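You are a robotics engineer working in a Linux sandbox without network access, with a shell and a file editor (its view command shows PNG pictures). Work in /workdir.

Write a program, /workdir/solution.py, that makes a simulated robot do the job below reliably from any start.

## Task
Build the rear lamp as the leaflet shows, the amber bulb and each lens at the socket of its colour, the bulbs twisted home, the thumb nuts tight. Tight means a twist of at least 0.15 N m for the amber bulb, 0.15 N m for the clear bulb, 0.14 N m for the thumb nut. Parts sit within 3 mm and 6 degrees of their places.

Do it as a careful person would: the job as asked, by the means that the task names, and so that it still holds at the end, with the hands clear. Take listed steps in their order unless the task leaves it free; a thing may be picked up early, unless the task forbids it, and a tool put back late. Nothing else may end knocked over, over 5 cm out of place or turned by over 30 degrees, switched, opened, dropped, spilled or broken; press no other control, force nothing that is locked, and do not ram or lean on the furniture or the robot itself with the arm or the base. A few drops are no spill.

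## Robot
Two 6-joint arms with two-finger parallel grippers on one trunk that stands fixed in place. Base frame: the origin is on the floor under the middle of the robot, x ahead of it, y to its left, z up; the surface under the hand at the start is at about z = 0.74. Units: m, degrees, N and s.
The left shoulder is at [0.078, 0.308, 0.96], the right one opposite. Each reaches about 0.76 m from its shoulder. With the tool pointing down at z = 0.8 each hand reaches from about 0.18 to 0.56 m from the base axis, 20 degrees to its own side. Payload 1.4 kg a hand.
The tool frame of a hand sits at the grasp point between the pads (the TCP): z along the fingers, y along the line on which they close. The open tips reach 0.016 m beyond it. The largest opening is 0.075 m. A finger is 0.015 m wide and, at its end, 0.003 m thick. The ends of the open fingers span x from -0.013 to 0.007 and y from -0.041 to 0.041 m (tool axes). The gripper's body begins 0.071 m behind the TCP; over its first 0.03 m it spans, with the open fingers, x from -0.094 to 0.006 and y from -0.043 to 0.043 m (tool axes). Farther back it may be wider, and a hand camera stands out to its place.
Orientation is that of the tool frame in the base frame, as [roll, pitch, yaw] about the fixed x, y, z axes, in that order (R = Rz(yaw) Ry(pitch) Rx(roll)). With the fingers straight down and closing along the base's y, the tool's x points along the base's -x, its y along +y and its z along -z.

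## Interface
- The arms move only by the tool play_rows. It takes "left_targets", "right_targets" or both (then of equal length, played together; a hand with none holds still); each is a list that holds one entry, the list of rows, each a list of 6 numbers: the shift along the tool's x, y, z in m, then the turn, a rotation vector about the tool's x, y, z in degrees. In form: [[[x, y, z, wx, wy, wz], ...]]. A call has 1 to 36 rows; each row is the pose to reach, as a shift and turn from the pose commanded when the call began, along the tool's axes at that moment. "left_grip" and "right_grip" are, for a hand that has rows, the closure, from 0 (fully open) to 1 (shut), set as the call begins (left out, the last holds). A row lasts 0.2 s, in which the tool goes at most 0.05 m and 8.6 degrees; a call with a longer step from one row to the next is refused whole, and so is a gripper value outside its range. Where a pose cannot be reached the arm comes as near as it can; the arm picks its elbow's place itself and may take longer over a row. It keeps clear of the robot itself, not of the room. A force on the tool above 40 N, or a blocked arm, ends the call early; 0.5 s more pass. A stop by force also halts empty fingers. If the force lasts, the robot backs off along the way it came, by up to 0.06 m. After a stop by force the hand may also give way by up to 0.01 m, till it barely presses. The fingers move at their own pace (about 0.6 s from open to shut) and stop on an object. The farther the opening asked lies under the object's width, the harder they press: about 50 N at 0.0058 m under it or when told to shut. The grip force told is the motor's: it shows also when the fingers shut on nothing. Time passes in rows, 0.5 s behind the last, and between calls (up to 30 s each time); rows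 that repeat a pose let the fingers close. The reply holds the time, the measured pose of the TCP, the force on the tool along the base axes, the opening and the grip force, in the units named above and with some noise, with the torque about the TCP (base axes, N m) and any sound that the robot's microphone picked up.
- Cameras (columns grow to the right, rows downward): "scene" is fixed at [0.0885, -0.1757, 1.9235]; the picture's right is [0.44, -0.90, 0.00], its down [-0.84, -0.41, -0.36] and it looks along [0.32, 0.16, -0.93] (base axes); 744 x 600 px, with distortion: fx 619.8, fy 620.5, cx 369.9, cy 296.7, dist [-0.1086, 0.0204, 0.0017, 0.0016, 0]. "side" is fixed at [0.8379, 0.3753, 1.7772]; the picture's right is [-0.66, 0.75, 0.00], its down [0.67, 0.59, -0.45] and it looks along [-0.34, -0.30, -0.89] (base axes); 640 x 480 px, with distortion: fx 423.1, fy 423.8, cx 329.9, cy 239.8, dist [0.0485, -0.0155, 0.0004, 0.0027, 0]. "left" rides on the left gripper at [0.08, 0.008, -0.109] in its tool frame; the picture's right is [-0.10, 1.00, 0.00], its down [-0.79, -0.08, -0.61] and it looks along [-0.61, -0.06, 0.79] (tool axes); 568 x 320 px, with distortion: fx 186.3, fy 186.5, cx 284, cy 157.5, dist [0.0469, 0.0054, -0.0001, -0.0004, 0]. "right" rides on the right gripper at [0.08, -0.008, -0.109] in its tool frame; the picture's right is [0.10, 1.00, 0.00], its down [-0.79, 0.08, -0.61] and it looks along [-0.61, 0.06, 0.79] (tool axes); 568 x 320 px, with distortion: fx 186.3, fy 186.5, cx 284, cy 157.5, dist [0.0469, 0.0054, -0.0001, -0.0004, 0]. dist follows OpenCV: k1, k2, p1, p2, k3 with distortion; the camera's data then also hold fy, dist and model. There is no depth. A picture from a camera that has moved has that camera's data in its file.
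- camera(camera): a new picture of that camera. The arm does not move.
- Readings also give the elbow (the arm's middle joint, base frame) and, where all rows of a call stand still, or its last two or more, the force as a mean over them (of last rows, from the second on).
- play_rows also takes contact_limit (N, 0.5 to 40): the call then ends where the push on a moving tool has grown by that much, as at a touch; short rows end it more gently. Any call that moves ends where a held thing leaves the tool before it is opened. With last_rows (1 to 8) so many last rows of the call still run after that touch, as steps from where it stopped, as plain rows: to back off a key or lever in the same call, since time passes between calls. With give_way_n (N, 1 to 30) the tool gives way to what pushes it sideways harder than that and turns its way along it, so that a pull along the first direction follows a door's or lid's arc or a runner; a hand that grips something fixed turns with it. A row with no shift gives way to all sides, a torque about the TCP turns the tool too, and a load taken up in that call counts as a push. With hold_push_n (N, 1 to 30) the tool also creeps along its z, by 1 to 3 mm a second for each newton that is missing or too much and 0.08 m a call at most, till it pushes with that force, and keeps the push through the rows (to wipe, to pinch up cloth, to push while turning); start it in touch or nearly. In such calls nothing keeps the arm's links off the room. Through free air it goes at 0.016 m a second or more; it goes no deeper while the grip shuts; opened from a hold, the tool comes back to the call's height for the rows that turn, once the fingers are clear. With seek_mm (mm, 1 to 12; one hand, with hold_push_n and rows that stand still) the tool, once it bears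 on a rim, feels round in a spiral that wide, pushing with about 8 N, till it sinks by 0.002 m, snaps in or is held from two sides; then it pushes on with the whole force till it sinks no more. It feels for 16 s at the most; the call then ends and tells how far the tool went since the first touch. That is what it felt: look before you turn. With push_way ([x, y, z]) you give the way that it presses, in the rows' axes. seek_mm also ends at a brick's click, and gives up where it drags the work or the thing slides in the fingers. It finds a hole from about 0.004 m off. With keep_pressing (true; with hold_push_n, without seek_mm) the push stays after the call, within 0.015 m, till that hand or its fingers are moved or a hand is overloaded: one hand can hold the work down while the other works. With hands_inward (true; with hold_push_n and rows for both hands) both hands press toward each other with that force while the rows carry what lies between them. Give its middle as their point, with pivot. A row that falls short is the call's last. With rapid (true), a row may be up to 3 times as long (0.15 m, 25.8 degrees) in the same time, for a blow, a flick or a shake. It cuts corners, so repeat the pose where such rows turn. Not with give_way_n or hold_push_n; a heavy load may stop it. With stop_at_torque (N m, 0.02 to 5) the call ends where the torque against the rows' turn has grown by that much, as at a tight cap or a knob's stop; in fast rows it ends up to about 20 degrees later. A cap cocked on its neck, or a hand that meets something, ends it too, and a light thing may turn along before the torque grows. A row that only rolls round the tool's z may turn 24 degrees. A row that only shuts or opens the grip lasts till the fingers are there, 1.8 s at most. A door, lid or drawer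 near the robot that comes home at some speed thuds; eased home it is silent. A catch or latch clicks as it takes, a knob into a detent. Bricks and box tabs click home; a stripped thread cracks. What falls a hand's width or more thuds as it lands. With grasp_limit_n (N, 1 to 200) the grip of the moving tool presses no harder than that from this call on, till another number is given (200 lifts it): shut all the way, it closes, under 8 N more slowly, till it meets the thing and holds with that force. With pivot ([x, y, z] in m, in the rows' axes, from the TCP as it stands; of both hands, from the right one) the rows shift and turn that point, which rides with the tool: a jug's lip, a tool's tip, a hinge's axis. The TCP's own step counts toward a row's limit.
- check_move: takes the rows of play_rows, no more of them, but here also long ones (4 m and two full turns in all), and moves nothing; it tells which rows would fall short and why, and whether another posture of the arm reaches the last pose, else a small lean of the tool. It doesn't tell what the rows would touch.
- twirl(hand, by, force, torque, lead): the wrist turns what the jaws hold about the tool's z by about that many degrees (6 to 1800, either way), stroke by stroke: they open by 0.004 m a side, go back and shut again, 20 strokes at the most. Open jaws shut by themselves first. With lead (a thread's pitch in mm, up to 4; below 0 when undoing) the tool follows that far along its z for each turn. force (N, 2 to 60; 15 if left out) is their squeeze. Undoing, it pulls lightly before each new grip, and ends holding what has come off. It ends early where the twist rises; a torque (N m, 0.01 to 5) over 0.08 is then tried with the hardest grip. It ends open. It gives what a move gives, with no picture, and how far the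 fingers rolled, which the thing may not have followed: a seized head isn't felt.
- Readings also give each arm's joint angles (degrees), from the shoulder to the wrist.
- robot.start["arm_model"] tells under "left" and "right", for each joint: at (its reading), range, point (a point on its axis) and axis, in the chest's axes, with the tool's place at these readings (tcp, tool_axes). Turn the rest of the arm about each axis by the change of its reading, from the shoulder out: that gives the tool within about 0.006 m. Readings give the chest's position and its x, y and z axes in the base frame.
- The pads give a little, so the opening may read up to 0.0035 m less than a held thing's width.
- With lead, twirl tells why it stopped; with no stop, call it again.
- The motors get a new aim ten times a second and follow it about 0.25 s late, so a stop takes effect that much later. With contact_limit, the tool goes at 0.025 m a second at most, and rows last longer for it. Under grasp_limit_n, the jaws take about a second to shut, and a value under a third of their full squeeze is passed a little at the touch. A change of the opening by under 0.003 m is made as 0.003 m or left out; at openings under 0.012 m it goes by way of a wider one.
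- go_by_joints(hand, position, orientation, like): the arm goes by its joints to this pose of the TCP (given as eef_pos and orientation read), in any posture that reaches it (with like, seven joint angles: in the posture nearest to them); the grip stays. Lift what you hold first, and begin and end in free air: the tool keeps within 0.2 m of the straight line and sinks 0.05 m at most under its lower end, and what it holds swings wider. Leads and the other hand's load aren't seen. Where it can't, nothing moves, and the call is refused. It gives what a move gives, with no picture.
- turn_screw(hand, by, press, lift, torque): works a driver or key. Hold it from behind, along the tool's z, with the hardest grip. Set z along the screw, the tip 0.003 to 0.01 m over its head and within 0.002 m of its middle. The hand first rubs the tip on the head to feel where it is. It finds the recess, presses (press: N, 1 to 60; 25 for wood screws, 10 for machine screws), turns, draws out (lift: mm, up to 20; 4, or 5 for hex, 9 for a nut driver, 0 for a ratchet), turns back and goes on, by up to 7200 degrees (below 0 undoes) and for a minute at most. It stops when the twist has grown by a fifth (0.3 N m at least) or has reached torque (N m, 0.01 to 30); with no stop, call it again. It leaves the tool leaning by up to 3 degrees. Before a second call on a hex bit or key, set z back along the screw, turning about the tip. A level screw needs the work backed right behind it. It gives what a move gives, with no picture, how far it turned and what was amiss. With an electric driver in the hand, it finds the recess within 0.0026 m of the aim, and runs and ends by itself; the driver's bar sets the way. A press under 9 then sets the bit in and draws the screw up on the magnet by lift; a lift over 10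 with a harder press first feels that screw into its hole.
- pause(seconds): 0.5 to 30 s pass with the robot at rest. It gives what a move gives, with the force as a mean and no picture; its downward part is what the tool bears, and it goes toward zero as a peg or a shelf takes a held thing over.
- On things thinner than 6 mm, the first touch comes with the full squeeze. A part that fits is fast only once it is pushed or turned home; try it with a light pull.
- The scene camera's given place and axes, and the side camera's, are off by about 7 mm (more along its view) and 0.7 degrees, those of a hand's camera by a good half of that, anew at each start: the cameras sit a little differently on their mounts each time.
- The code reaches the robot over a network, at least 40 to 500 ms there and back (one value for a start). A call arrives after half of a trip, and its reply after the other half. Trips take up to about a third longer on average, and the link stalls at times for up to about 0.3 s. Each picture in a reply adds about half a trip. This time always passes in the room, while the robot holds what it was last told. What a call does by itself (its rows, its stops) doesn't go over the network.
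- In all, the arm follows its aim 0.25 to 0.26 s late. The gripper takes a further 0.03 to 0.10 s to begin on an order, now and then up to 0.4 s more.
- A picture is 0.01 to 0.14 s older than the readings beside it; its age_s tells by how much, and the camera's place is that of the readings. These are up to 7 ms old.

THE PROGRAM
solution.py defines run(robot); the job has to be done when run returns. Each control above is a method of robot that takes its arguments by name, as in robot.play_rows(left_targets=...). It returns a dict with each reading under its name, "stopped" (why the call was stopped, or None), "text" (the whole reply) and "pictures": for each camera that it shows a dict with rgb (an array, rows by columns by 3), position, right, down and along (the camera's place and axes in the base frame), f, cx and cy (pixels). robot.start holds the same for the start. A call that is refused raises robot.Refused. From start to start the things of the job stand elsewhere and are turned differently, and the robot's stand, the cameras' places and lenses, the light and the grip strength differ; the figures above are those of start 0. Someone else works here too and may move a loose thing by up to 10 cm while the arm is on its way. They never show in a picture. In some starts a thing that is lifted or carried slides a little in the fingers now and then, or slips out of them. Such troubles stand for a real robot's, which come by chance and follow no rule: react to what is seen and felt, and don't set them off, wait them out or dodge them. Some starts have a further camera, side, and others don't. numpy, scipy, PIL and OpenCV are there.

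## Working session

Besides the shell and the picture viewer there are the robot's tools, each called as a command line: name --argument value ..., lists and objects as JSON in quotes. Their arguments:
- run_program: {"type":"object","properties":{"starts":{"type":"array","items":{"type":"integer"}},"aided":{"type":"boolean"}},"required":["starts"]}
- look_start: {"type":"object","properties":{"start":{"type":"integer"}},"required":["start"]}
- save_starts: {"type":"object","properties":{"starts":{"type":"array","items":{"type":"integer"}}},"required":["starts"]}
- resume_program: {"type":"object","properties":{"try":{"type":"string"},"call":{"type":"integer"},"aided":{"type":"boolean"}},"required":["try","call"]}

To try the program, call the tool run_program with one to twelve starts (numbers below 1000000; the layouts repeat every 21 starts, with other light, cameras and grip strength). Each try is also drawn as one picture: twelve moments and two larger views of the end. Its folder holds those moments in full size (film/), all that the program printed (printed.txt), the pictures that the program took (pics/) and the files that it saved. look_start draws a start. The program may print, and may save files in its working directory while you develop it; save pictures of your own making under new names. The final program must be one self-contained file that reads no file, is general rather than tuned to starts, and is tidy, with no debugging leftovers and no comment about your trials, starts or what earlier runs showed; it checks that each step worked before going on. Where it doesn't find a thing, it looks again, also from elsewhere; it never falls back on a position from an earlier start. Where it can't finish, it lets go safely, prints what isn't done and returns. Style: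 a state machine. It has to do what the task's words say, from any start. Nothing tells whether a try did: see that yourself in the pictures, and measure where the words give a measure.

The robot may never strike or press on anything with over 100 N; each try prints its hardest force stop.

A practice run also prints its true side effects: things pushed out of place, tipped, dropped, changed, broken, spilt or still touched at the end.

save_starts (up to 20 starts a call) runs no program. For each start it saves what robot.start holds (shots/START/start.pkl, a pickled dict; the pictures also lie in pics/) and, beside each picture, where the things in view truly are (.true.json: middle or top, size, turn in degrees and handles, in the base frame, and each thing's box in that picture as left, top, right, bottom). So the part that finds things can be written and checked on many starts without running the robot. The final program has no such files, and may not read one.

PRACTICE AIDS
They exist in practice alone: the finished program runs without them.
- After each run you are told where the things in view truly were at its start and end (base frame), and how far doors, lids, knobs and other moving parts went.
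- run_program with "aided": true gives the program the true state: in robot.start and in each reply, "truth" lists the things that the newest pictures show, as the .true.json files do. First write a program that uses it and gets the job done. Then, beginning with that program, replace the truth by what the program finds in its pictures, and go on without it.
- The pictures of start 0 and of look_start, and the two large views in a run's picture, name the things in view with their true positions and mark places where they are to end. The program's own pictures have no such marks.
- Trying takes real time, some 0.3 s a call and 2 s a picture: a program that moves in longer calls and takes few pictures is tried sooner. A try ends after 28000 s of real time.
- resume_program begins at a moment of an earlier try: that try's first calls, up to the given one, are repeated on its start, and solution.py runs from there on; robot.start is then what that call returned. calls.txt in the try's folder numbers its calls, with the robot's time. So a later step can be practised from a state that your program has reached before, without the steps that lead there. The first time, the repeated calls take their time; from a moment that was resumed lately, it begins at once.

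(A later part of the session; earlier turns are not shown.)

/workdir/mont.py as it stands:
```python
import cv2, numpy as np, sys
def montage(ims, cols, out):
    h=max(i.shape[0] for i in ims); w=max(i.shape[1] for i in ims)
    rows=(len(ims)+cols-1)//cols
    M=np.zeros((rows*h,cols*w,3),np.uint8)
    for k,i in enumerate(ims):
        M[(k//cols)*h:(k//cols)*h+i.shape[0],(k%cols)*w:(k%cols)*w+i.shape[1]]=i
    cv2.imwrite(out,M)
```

View /workdir/v/m1.png

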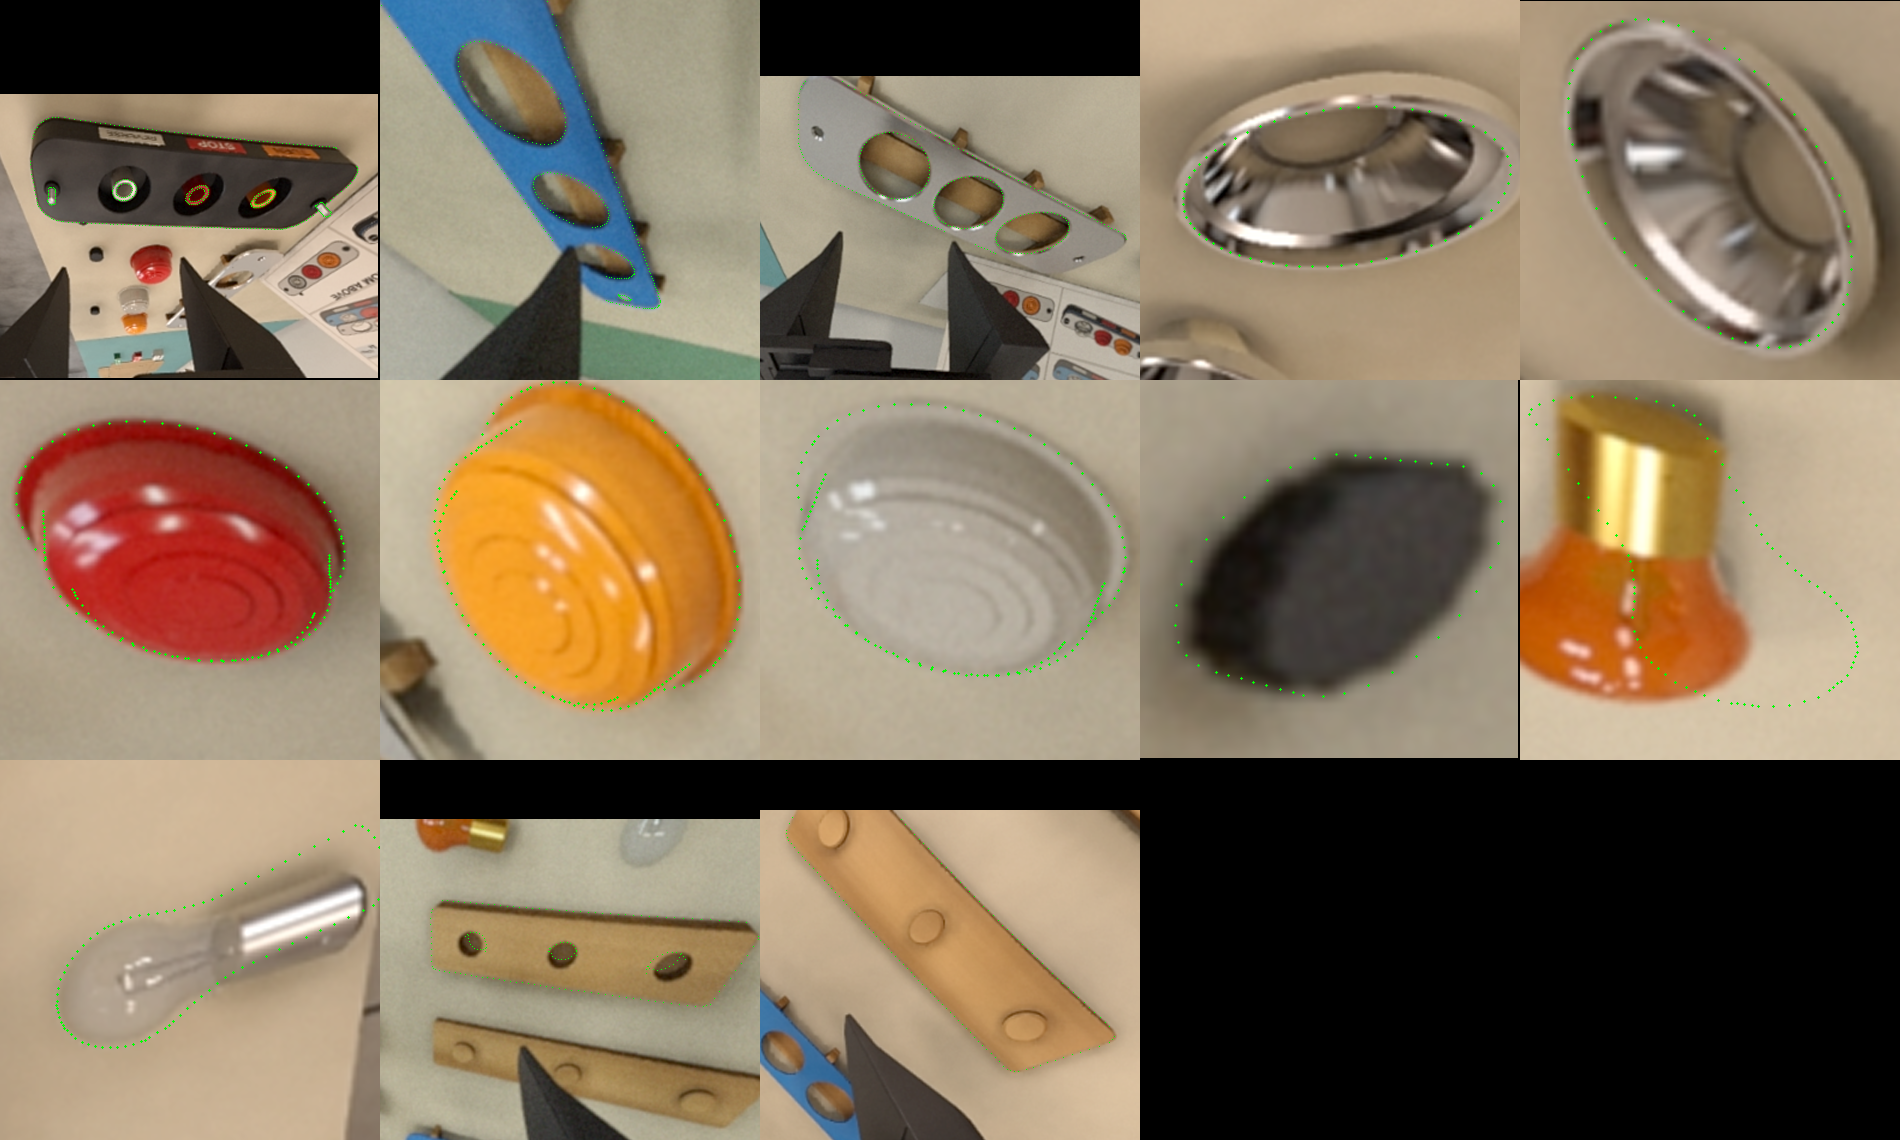

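```bash
cd /workdir; ls; cat src/p1_geom.py; cat lib.py
```

```text
__pycache__
geo.py
k0.py
kin.py
lib.py
mont.py
pics
runs
shots
solution.py
src
start0
t1.py
t10.py
t11.py
t2.pkl
t2.py
t3.pkl
t3.py
t4.pkl
t4.py
t5.py
t6.py
t7.py
t8.py
t9.py
tab.py
v
vis.py
"""Builds the rear lamp: reflectors, bulbs, seal, lenses, bezel and thumb nuts, in the leaflet's order."""
import itertools

import cv2
import numpy as np
from scipy.ndimage import map_coordinates
from scipy.spatial.transform import Rotation

# ---------------------------------------------------------------- geometry

MM = 0.001
BENCH = 0.74
UP = np.array([0.0, 0.0, 1.0])
rad, deg, norm = np.radians, np.degrees, np.linalg.norm


def rot(v):
    return cv2.Rodrigues(np.asarray(v, float))[0]


def rotvec(R):
    return Rotation.from_matrix(R).as_rotvec()


def rot_x(a):
    c, s = np.cos(a), np.sin(a)
    return np.array([[1, 0, 0], [0, c, -s], [0, s, c]])


def rot_y(a):
    c, s = np.cos(a), np.sin(a)
    return np.array([[c, 0, s], [0, 1, 0], [-s, 0, c]])


def rot_z(a):
    c, s = np.cos(a), np.sin(a)
    return np.array([[c, -s, 0], [s, c, 0], [0, 0, 1]])


def pose(R=np.eye(3), p=(0, 0, 0)):
    T = np.eye(4)
    T[:3, :3], T[:3, 3] = R, p
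    return T


def shift(x=0.0, y=0.0, z=0.0):
    return pose(p=(x, y, z))


def on_bench(x, y, yaw=0.0, height=0.0):
    return pose(rot_z(yaw), (x, y, BENCH + height))


def inv(T):
    return pose(T[:3, :3].T, -T[:3, :3].T @ T[:3, 3])


def apply(T, P):
    return np.asarray(P, float) @ T[:3, :3].T + T[:3, 3]


def moved(T, d):
    """T shifted by d[:3] and turned about its own origin by d[3:], both in base axes."""
    return pose(rot(d[3:]) @ T[:3, :3], T[:3, 3] + d[:3])


def gap(A, B):
    """The d for which moved(A, d) is B."""
    return np.r_[B[:3, 3] - A[:3, 3], rotvec(B[:3, :3] @ A[:3, :3].T)]


def lever(r):
    """Carries a small shift and turn to a point that lies r from its centre."""
    A = np.eye(6)
    A[:3, 3:] = [[0, r[2], -r[1]], [-r[2], 0, r[0]], [r[1], -r[0], 0]]
    return A


def unit(v):
    return v / (norm(v, axis=-1, keepdims=True) + 1e-12)


def heading(v):
    return np.arctan2(v[1], v[0])


def wrap(a):
    return (a + np.pi) % (2 * np.pi) - np.pi


def tilt_of(T):
    return np.arccos(np.clip(T[2, 2], -1, 1))


def spread(xy, z, tilt, yaw):
    """Covariance of a pose from its standard deviations in mm and degrees."""
    return np.diag(np.r_[xy * MM, xy * MM, z * MM, rad([tilt, tilt, yaw])] ** 2)


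# ---------------------------------------------------------------- kinematics

HANDS = ("left", "right")
SIDE = {"left": 1, "right": -1}
ARM_BASE = {hand: np.array([0.06, 0.3 * SIDE[hand], 0.96]) for hand in HANDS}
SHOULDER, UPPER_ARM, FOREARM, WRIST, ELBOW_BEND = 0.02, 0.264, 0.25224, 0.074, rad(13.763)
WRIST_TO_TCP = np.array([0.044, 0.0, 0.1663])
JOINT_LOW = rad([-145, -85, 21, -85, -85, -115])
JOINT_HIGH = rad([145, 115, 170, 86, 85, 115])
OPENING = 0.075


def forward(hand, q):
    """Nominal tool pose, and the places of shoulder, elbow and both wrist joints."""
    R = rot_z(q[0])
    shoulder = ARM_BASE[hand] + R[:, 0] * SHOULDER
    elbow = shoulder + (R @ rot_y(q[1]))[:, 2] * UPPER_ARM
    pitch = elbow + (R @ rot_y(q[1] + q[2] - ELBOW_BEND))[:, 2] * FOREARM
    R = R @ rot_y(q[1] + q[2] + q[3])
    wrist = pitch + R[:, 2] * WRIST
    R = R @ rot_x(q[4]) @ rot_z(q[5])
    return pose(R, wrist + R @ WRIST_TO_TCP), (shoulder, elbow, pitch, wrist)


def inverse(hand, T):
    """Nominal joint angles for a tool pose, or None beyond the arm's length."""
    R = T[:3, :3]
    w = T[:3, 3] - R @ WRIST_TO_TCP - ARM_BASE[hand]
    swing = heading(w)
    M = rot_z(-swing) @ R
    pitch = np.arctan2(M[0, 2], M[2, 2]) % (2 * np.pi)
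    x = np.hypot(w[0], w[1]) - SHOULDER - WRIST * np.sin(pitch)
    z = w[2] - WRIST * np.cos(pitch)
    c = (x * x + z * z - UPPER_ARM ** 2 - FOREARM ** 2) / (2 * UPPER_ARM * FOREARM)
    if abs(c) > 1:
        return None
    bend = np.arccos(c)
    lift = np.arctan2(x, z) - np.arctan2(FOREARM * np.sin(bend), UPPER_ARM + FOREARM * c)
    elbow = bend + ELBOW_BEND
    return np.array([swing, lift, elbow, pitch - lift - elbow,
                     np.arcsin(np.clip(-M[1, 2], -1, 1)), np.arctan2(M[1, 0], M[1, 1])])


def pointing_down(yaw, lean=0.0, towards=0.0):
    """Tool axes with the camera looking along yaw, and the fingers leant by lean towards a heading."""
    axis = np.array([np.sin(towards), -np.cos(towards), 0.0])
    return rot(axis * lean) @ rot_z(yaw) @ np.diag([-1.0, 1.0, -1.0])


import glob
for f in sorted(glob.glob('/workdir/src/p*.py')): exec(compile(open(f).read(),f,'exec'),globals())
import pickle
from mont import montage
np.set_printoptions(precision=2,suppress=True,linewidth=200)
def overlay(view,sets,k=3,box=None):
    im=cv2.resize((255*(view.rgb[...,::-1]/255.)**0.75).astype(np.uint8),None,fx=k,fy=k,interpolation=cv2.INTER_CUBIC)
    for pts,col in sets:
        for u in pts: cv2.circle(im,tuple(np.round((u+0.5)*k-0.5).astype(int)),1 if k>2.5 else 0,col,-1)
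    if box is not None:
        im=cv2.copyMakeBorder(im,600,600,600,600,0); x,y,w,h=[int(b*k) for b in box]; im=im[600+y-h:600+y+h,600+x-w:600+x+w]
    return im
```

```bash
cd /workdir; cat src/p2_shapes.py; cat src/p3_vision.py
```

```text
# ---------------------------------------------------------------- shapes

# How the inside of an edge differs from its outside in a picture.
DARK, BRIGHT, BLUE, WARM, ANY = range(5)


def edge_set(points, steps, outward, tone):
    """Rows of: point, step along the edge, direction out of the material, tone."""
    return np.c_[points, steps, outward, np.full(len(points), tone)]


def circle(r, z, tone, x=0.0, inward=False):
    n = int(np.clip(2 * np.pi * r / (2 * MM), 16, 64))
    a = np.arange(n) * 2 * np.pi / n
    out = np.c_[np.cos(a), np.sin(a), 0 * a]
    return edge_set(out * r + (x, 0, z), np.cross(UP, out) * 2 * np.pi * r / n, -out if inward else out, tone)


class Lathe:
    """A solid of revolution about z; its profile is rows of radius and height in mm, from the foot up."""

    def __init__(self, profile, tone=None, rings=(), hides=True):
        self.r, self.z = np.array(profile, float).T * MM
        self.tone, self.hides = tone, hides
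        self.rings = [circle(r * MM, z * MM, t, inward=inward) for r, z, t, inward in rings]
        self.centre = np.array([0, 0, (self.z[0] + self.z[-1]) / 2])
        self.radius = np.hypot(self.r.max(), np.ptp(self.z) / 2)
        self.cloud = np.vstack([circle(r, z, 0)[::2, :3] for r, z in zip(self.r, self.z)])

    def distance(self, P):
        z = P[..., 2]
        side = np.hypot(P[..., 0], P[..., 1]) - np.interp(z, self.z, self.r)
        return np.maximum(side, np.maximum(self.z[0] - z, z - self.z[-1]))

    def edges(self, eye):
        return np.vstack(self.rings + (self.silhouette(eye) if self.tone is not None else []) + [np.zeros((0, 10))])

    def silhouette(self, eye):
        faces = np.vstack([(0, -1), unit(np.c_[np.diff(self.z), -np.diff(self.r)]), (0, 1)])
        found = []
        for i, (r, z) in enumerate(zip(self.r, self.z)):
            below, above = faces[i], faces[i + 1]
            if below[0] * above[1] - below[1] * above[0] > 0:
                E = circle(r, z, self.tone)
                sight = np.c_[E[:, 6:8] @ eye[:2] - r, np.full(len(E), eye[2] - z)]
                mean = unit(below + above)
                E[:, 6:9] = E[:, 6:9] * mean[0] + UP * mean[1]
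                found.append(E[(sight @ below) * (sight @ above) < 0])
            if i + 1 < len(self.r) and above[0] > 0.05:
                c = (r - above[1] * (eye[2] - z) / above[0]) / (norm(eye[:2]) + 1e-9)
                for a in heading(eye) + np.arccos(c) * np.array([1, -1]) if abs(c) < 1 else ():
                    out = np.array([np.cos(a), np.sin(a), 0])
                    span = out * (self.r[i + 1] - r) + UP * (self.z[i + 1] - z)
                    n = int(np.ceil(norm(span) / (2 * MM)))
                    points = out * r + UP * z + np.outer((np.arange(n) + 0.5) / n, span)
                    normal = out * above[0] + UP * above[1]
                    found.append(edge_set(points, np.tile(span / n, (n, 1)), np.tile(normal, (n, 1)), self.tone))
        return found


class Slab:
    """A plate with round corners and round holes along its length (mm). Its outline is seen at its
    top edge or, where foot is set and the wall faces the eye, at its foot."""

    def __init__(self, length, width, corner, height, tone=None, holes=(), foot=True, top=None):
        self.half = np.array([length, width]) / 2 * MM
        self.corner, self.height, self.foot, self.hides = corner * MM, height * MM, foot, True
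        self.top = self.height if top is None else top * MM
        self.holes = [(x * MM, r * MM) for x, r, _ in holes]
        self.centre = np.array([0, 0, self.height / 2])
        self.radius = norm(np.r_[self.half, self.height / 2])
        rim = self.outline(0 if tone is None else tone)
        self.cloud = np.vstack([rim[::3, :3], rim[::3, :3] + UP * self.height])
        self.rim = np.vstack([rim[:0 if tone is None else None]]
                             + [circle(r * MM, 0, t, x * MM, True) for x, r, t in holes if t is not None])

    def outline(self, tone):
        arc = circle(self.corner, 0, tone)
        arc = arc[np.abs(arc[:, 6:8]).min(1) > 0.01]
        arc[:, :2] += np.sign(arc[:, 6:8]) * (self.half - self.corner)
        found = [arc]
        for axis, sign in itertools.product((0, 1), (1, -1)):
            span = 2 * (self.half[axis] - self.corner)
            n = int(np.ceil(span / (4 * MM)))
            along, out = np.eye(3)[axis], sign * np.eye(3)[1 - axis]
            points = np.outer((np.arange(n) + 0.5) / n - 0.5, along * span) + out * self.half[1 - axis]
            found.append(edge_set(points, np.tile(along * span / n, (n, 1)), np.tile(out, (n, 1)), tone))
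        return np.vstack(found)

    def distance(self, P):
        d = np.abs(P[..., :2]) - (self.half - self.corner)
        side = norm(np.maximum(d, 0), axis=-1) + np.minimum(d.max(-1), 0) - self.corner
        for x, r in self.holes:
            side = np.maximum(side, r - np.hypot(P[..., 0] - x, P[..., 1]))
        return np.maximum(side, np.maximum(-P[..., 2], P[..., 2] - self.height))

    def edges(self, eye):
        E = self.rim.copy()
        faces_eye = ((eye - E[:, :3]) * E[:, 6:9]).sum(1) > 0
        E[:, 2] = np.where(faces_eye & self.foot, 0, self.top)
        return E


PITCH, STUD_X = 74, 138
SOCKET_X = {"amber": -PITCH * MM, "red": 0.0, "clear": PITCH * MM}
HOUSING_TOP, SOCKET_TOP, STUD_TOP = 28 * MM, 26.5 * MM, 49 * MM
GLOBE = 37 * MM


def openings(r, tone, stud_r=None, stud_tone=None):
    return ([(x, r, tone) for x in (-PITCH, 0, PITCH)]
            + [(x, stud_r, stud_tone) for x in (-STUD_X, STUD_X) if stud_r])


def lens_shape(tone):
    return Lathe([(33, 0), (33, 3), (29, 3.1), (27, 27), (24, 28), (23, 32), (17, 35), (6, 38)], tone)


def bulb_shape(tone):
    return Lathe([(7.5, 0), (7.5, 18), (7.7, 21), (9.6, 27), (12.2, 32.5), (13, 37), (12.3, 41.2), (10.2, 45),
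                  (7, 48), (3, 49.7)], tone)


HOUSING = Slab(306, 80, 25, 28, DARK, openings(22, None))
SOCKET = Lathe([(11, 0), (11, 26.5)], rings=[(11.1, 26.5, BRIGHT, False), (7.5, 26.5, BRIGHT, True)])
STUD = Lathe([(3, 33), (3, 47.5), (2, 49)], BRIGHT)
GLAND = Slab(16, 14, 2, 20)
REFLECTOR = Lathe([(15, 0), (22, 22.9), (26.8, 23), (26.8, 32)], rings=[(25.5, 32, DARK, False)])
SEAL = Slab(306, 80, 25, 2, BLUE, openings(27.2, BLUE, 7, BLUE))
BEZEL = Slab(306, 80, 25, 6, ANY, openings(30.2, ANY, 4), foot=False, top=4.5)
LENS = {"amber": lens_shape(WARM), "red": lens_shape(WARM), "clear": lens_shape(ANY)}
BULB = {"amber": bulb_shape(WARM), "clear": bulb_shape(ANY)}
NUT = Lathe([(9.7, 0), (9.7, 14)], DARK)
BULB_BLOCK = Slab(170, 40, 4, 16, WARM, [(x, 8.5, DARK) for x in (-55, 0, 55)])
REFLECTOR_BLOCK = Slab(236, 50, 6, 8, WARM)
PEG = Lathe([(11, 0), (11, 14)])

# A finger, level by level from its tip: z, the x of its sloping back, and its thickness (mm).
FINGER = np.array([(16, -7, 2.2), (8, -13, 3.8), (0, -19, 6), (-10, -28, 8.5), (-20, -38, 11), (-30, -47, 14.5),
                   (-40, -57, 18.5), (-50, -72, 24), (-58, -94, 28), (-71, -94, 28)]) * MM
FINGER_FRONT = 6.5 * MM


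def finger_corners(width, sign, levels=FINGER):
    return np.array([[(x, sign * (width / 2 + t), z) for x in (FINGER_FRONT, back) for t in (0, thick)]
                     for z, back, thick in levels])


class Fingers:
    """The outline that the open fingers show to their own camera, in the tool frame."""
    hides = False

    def __init__(self, width):
        z = np.arange(14, -30, -2) * MM
        back, thick = (np.interp(-z, -FINGER[:, 0], FINGER[:, k]) for k in (1, 2))
        found = []
        for sign in (1, -1):
            inner = np.c_[back, np.full(len(z), sign * width / 2), z]
            outer = np.c_[np.full(len(z), FINGER_FRONT), sign * (width / 2 + thick), z]
            for line, out in ((inner, -sign), (outer, sign)):
                found.append(edge_set(line, np.gradient(line, axis=0), np.tile((0, out, 0), (len(z), 1)), DARK))
        self.outline = np.vstack(found)

    def edges(self, eye):
        return self.outline


# ---------------------------------------------------------------- seeing

class View:
    """A picture with its camera. T is the best estimate of the camera's pose."""

    def __init__(self, picture):
        self.rgb = np.ascontiguousarray(picture["rgb"])
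        self.height, self.width = self.rgb.shape[:2]
        self.focal = np.array([picture["f"], picture.get("fy", picture["f"])])
        self.centre = np.array([picture["cx"], picture["cy"]])
        self.dist = np.array(picture.get("dist", np.zeros(5)), float)
        u, _, v = np.linalg.svd(np.c_[picture["right"], picture["down"], picture["along"]])
        self.told = pose(u @ v, picture["position"])
        self.T = self.told
        self.blind = np.zeros((self.height, self.width), np.uint8)
        self.lab = cv2.cvtColor(self.rgb.astype(np.float32) / 255, cv2.COLOR_RGB2Lab)
        light, a, b = cv2.split(self.lab)
        value = self.rgb.max(2).astype(np.float32)
        # Scaled so that a plain edge steps by one or more. The last three together are the tone ANY.
        self.tones = np.stack([-light / 10, value / 25, -b / 9, (a + 0.6 * b) / 12, light / 8, a / 4, b / 4])
        self.slopes = {}

    def pixels(self, P):
        depth = np.maximum(P[..., 2], 1e-3)
        x, y = np.clip(P[..., 0] / depth, -2, 2), np.clip(P[..., 1] / depth, -2, 2)
        k1, k2, p1, p2, k3 = self.dist
        r2 = x * x + y * y
        f = 1 + r2 * (k1 + r2 * (k2 + r2 * k3))
        return np.stack([x * f + 2 * p1 * x * y + p2 * (r2 + 2 * x * x),
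                         y * f + p1 * (r2 + 2 * y * y) + 2 * p2 * x * y], -1) * self.focal + self.centre

    def project(self, P):
        return self.pixels(apply(inv(self.T), P))

    def shows(self, P, border=3):
        """Whether points lie in the picture and clear of the gripper."""
        C = apply(inv(self.T), P)
        u = self.pixels(C)
        inside = (C[:, 2] > 0.02) & (u >= border).all(1) & (u < (self.width - border, self.height - border)).all(1)
        i = np.where(inside[:, None], u + 0.5, 0).astype(int)
        return inside & (self.blind[i[:, 1], i[:, 0]] == 0)

    def blank(self, P, margin):
        hull = cv2.convexHull(np.round(self.project(P)).astype(np.int32))
        cv2.fillConvexPoly(self.blind, hull, 1)
        cv2.polylines(self.blind, [hull], True, 1, 2 * margin + 1)

    def slope(self, blur):
        """Gradients of the tones, scaled so that a step of one gives one at any blur."""
        if blur not in self.slopes:
            soft = np.stack([cv2.GaussianBlur(t, (0, 0), blur) for t in self.tones])
            self.slopes[blur] = np.stack(np.gradient(soft, axis=(2, 1)), -1) * np.float32(2.5 * np.hypot(blur, 1))
        return self.slopes[blur]


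class Contour:
    """The visible edges of a set of parts at the pose T: where they fall in the picture, and how they move."""

    def __init__(self, view, parts, T, others=()):
        eye = view.T[:3, 3]
        placed = [(shape, T @ offset) for shape, offset in parts]
        found = []
        for shape, A in placed:
            E = shape.edges(apply(inv(A), eye))
            found.append(np.c_[apply(A, E[:, :3]), E[:, 3:6] @ A[:3, :3].T, E[:, 6:9] @ A[:3, :3].T, E[:, 9]])
        E = np.vstack(found)
        E = E[view.shows(E[:, :3])]
        E = E[~hidden(E[:, :3], eye, placed + list(others))]
        self.points, self.tone = E[:, :3], E[:, 9].astype(int)
        self.at = view.project(self.points)
        step = view.project(self.points + E[:, 3:6]) - self.at
        normal = unit(np.c_[step[:, 1], -step[:, 0]])
        outward = view.project(self.points + E[:, 6:9] * 1e-4) - self.at
        self.normal = normal * np.sign((normal * outward).sum(1))[:, None]
        self.weight = np.minimum(norm(step, axis=1) / 2, 2)
        slide = np.stack([view.project(self.points + e * 1e-5) - self.at for e in np.eye(3)], -1) / 1e-5
        self.flow = np.concatenate([slide, np.cross((self.points - T[:3, 3])[:, None], slide)], -1)

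    def match(self, view, reach):
        """For each point, the distance along its normal to the best edge, and whether there is one."""
        s = np.arange(-reach - 1, reach + 1.01, 0.5)
        along = np.c_[-self.normal[:, 1], self.normal[:, 0]]
        X = (self.at[:, None, None] + s[:, None, None] * self.normal[:, None, None]
             + np.array([-0.8, 0, 0.8])[:, None] * along[:, None, None])
        steps = np.zeros((len(X), len(s) - 4))
        for tone in np.unique(self.tone):
            rows = self.tone == tone
            images = view.tones[tone:] if tone == ANY else view.tones[tone:tone + 1]
            v = np.array([map_coordinates(t, [X[rows, ..., 1], X[rows, ..., 0]], order=1, mode="nearest").mean(-1)
                          for t in images])
            d = v[..., :-4] - v[..., 4:]
            steps[rows] = norm(d, axis=0) if tone == ANY else d[0]
        s = s[2:-2]
        peaks = np.zeros(steps.shape, bool)
        peaks[:, 1:-1] = (steps[:, 1:-1] >= steps[:, :-2]) & (steps[:, 1:-1] > steps[:, 2:])
        merit = np.where(peaks, np.sqrt(np.maximum(steps, 0)) * np.exp(-0.5 * (s / reach) ** 2), 0)
        k, i = np.clip(merit.argmax(1), 1, len(s) - 2), np.arange(len(X))
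        before, best, after = steps[i, k - 1], steps[i, k], steps[i, k + 1]
        fine = np.clip(0.5 * (before - after) / np.minimum(before - 2 * best + after, -1e-6), -0.5, 0.5)
        return s[k] + 0.5 * fine, (merit.max(1) > 0) & (best > 0.3)


def hidden(P, eye, placed):
    """Which points are hidden from the eye by the placed shapes."""
    sight = unit(eye - P)
    out = np.zeros(len(P), bool)
    for shape, A in placed:
        if not shape.hides:
            continue
        to_centre = apply(A, shape.centre) - P
        nearest = (to_centre * sight).sum(1)
        i = np.nonzero(~out & (norm(np.cross(to_centre, sight), axis=1) < shape.radius) & (nearest > -shape.radius))[0]
        if len(i):
            first = np.maximum(nearest[i] - shape.radius, 2 * MM)
            t = first[:, None] + np.arange(0, 2 * shape.radius, 2.5 * MM)
            inside = shape.distance(apply(inv(A), P[i, None] + t[..., None] * sight[i, None])) < -0.3 * MM
            out[i] = (inside & (t < norm(eye - P[i], axis=1)[:, None])).any(1)
    return out


def coarse_search(view, contour, cov):
    """Tries a grid of poses over the ways in which the contour is most unsure; gives the best and the grid's step."""
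    pick = np.linspace(0, len(contour.at) - 1, min(len(contour.at), 110)).astype(int)
    at, normal, weight, tone = (a[pick] for a in (contour.at, contour.normal, contour.weight, contour.tone))
    root = np.linalg.cholesky(cov + 1e-14 * np.eye(6))
    flow = contour.flow[pick] @ root
    across = np.einsum("nk,nkj->nj", normal, flow) * np.sqrt(weight / weight.sum())[:, None]
    _, sizes, ways = np.linalg.svd(across, full_matrices=False)
    step = 1.0
    while np.prod(2 * np.floor(3 * sizes / step) + 1) > 12000:
        step *= 1.2
    axes = [np.arange(-n, n + 1) * step / max(size, 1e-9) for size, n in zip(sizes, np.floor(3 * sizes / step))]
    grid = np.stack(np.meshgrid(*axes), -1).reshape(-1, 6)
    grid = grid[norm(grid, axis=1) < 3.6] @ ways
    u = np.round(at + np.einsum("nkj,gj->gnk", flow, grid)).astype(int)
    x, y = np.clip(u[..., 0], 0, view.width - 1), np.clip(u[..., 1], 0, view.height - 1)
    slopes = view.slope(float(np.ceil(step * 1.4) / 2))
    fall = -(slopes[tone, y, x] * normal).sum(-1)
    rows = tone == ANY
    if rows.any():
        fall[:, rows] = norm((slopes[ANY:, y[:, rows], x[:, rows]] * normal[rows]).sum(-1), axis=0)
    fall = np.clip(fall, -0.3, 4)
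    merit = np.where(view.blind[y, x] | (x != u[..., 0]) | (y != u[..., 1]), 0.2, fall / (1 + np.abs(fall)))
    score = merit @ weight / weight.sum() - 0.004 * (grid ** 2).sum(1)
    return root @ grid[score.argmax()], step


class Sighting:
    """A pose fitted to a picture. fit is the share of the visible contour that lies on edges."""

    def __init__(self, T, information=None, fit=0.0, length=0.0):
        self.T, self.information, self.fit, self.length = T, information, fit, length

    def good(self, fit=0.55, length=10):
        return self.fit >= fit and self.length >= length


def locate(view, parts, T0, cov, others=()):
    """Fits the parts, expected at T0 with the covariance cov, to the edges of the picture."""
    T, step, window = T0, 1.0, cov
    for _ in range(2):
        contour = Contour(view, parts, T, others)
        if len(contour.at) < 8:
            return Sighting(T0)
        d, step = coarse_search(view, contour, window)
        T = moved(T, d)
        if step < 1.5:
            break
        across = np.einsum("nk,nkj->nj", contour.normal, contour.flow)
        window = np.linalg.inv(np.linalg.inv(cov) + across.T @ across / len(across) / (1.5 * step) ** 2)
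    # The seventh unknown is how many pixels the whole outline looks fatter than it is.
    prior = np.zeros((7, 7))
    prior[:6, :6], prior[6, 6] = np.linalg.inv(cov), 1 / 0.25 ** 2
    fat = 0.0
    for reach in (max(3.0, 2 * round(step)), 2.5, 2.0, 2.0):
        contour = Contour(view, parts, T, others)
        if len(contour.at) < 8:
            return Sighting(T0)
        miss, found = contour.match(view, reach)
        J = np.c_[np.einsum("nk,nkj->nj", contour.normal, contour.flow), np.ones(len(miss))]
        length = contour.weight.sum()
        trust = contour.weight * found * min(1, 40 / length) / 0.35 ** 2
        x, start = np.r_[np.zeros(6), fat], np.r_[gap(T0, T), 0]
        for _ in range(6):
            w = trust / (1 + ((miss - J @ x) / (reach / 4)) ** 2)
            data = J.T @ (J * w[:, None])
            x = np.linalg.solve(data + prior, J.T @ (w * miss) - prior @ start)
        T, fat = moved(T, x[:6]), x[6]
    information = data[:6, :6] - np.outer(data[:6, 6], data[:6, 6]) / (data[6, 6] + prior[6, 6])
    fit = contour.weight[found & (np.abs(miss - J @ x) < 0.8)].sum() / length
    return Sighting(T, information, fit, length)


# ---------------------------------------------------------------- what is known

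class Belief:
    """One Kalman filter over the errors of both arms, of the cameras and of the places of all things."""

    def __init__(self):
        self.cov = np.zeros((0, 0))
        self.slots = {}

    def reset(self, owner, cov):
        if owner not in self.slots:
            self.slots[owner] = slice(len(self.cov), len(self.cov) + len(cov))
            self.cov = np.pad(self.cov, (0, len(cov)))
        s = self.slots[owner]
        self.cov[s], self.cov[:, s] = 0, 0
        self.cov[s, s] = cov

    def loosen(self, owner, cov):
        self.cov[self.slots[owner], self.slots[owner]] += cov

    def fade(self, owner, keep, variance):
        s = self.slots[owner]
        self.cov[s] *= keep[:, None]
        self.cov[:, s] *= keep
        self.loosen(owner, np.diag((1 - keep ** 2) * variance))

    def rows(self, blocks):
        H = np.zeros((len(blocks[0][1]), len(self.cov)))
        for owner, block in blocks:
            H[:, self.slots[owner]] += block
        return H

    def expected(self, blocks):
        """Covariance of an apparent pose that hangs on the given (owner, Jacobian) blocks."""
        H = self.rows(blocks)
        return H @ self.cov @ H.T + spread(0.15, 0.15, 0.1, 0.1)

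    def learn(self, blocks, residual, information):
        """Moves all owners until residual() is gone, and takes in what the picture told."""
        weigh = np.linalg.inv(self.expected(blocks))
        link = self.cov @ self.rows(blocks).T
        for _ in range(2):
            change = link @ weigh @ residual()
            for owner, s in self.slots.items():
                owner.nudge(change[s])
        self.cov -= link @ (weigh - weigh @ np.linalg.inv(weigh + information) @ weigh) @ link.T
        self.cov = (self.cov + self.cov.T) / 2


class Thing:
    """A rigid set of (shape, offset) parts at the pose T."""

    def __init__(self, kind, parts, T, colour=None):
        self.kind, self.colour, self.T = kind, colour, T
        self.parts = parts if isinstance(parts, list) else [(parts, np.eye(4))]
        self.shape = self.parts[0][0]
        self.name = f"{colour} {kind}" if colour else kind

    def nudge(self, d):
        self.T = moved(self.T, d)

    def placed(self, T=None):
        return [(shape, (self.T if T is None else T) @ offset) for shape, offset in self.parts]

    def cloud(self):
        return np.vstack([apply(offset, shape.cloud) for shape, offset in self.parts])

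    def middle(self):
        return apply(self.T, self.shape.centre)


def housing_parts():
    return ([(HOUSING, np.eye(4)), (GLAND, shift(0.108, 0.047, 0.004))]
            + [(SOCKET, shift(x)) for x in SOCKET_X.values()] + [(STUD, shift(x * MM)) for x in (-STUD_X, STUD_X)])
```

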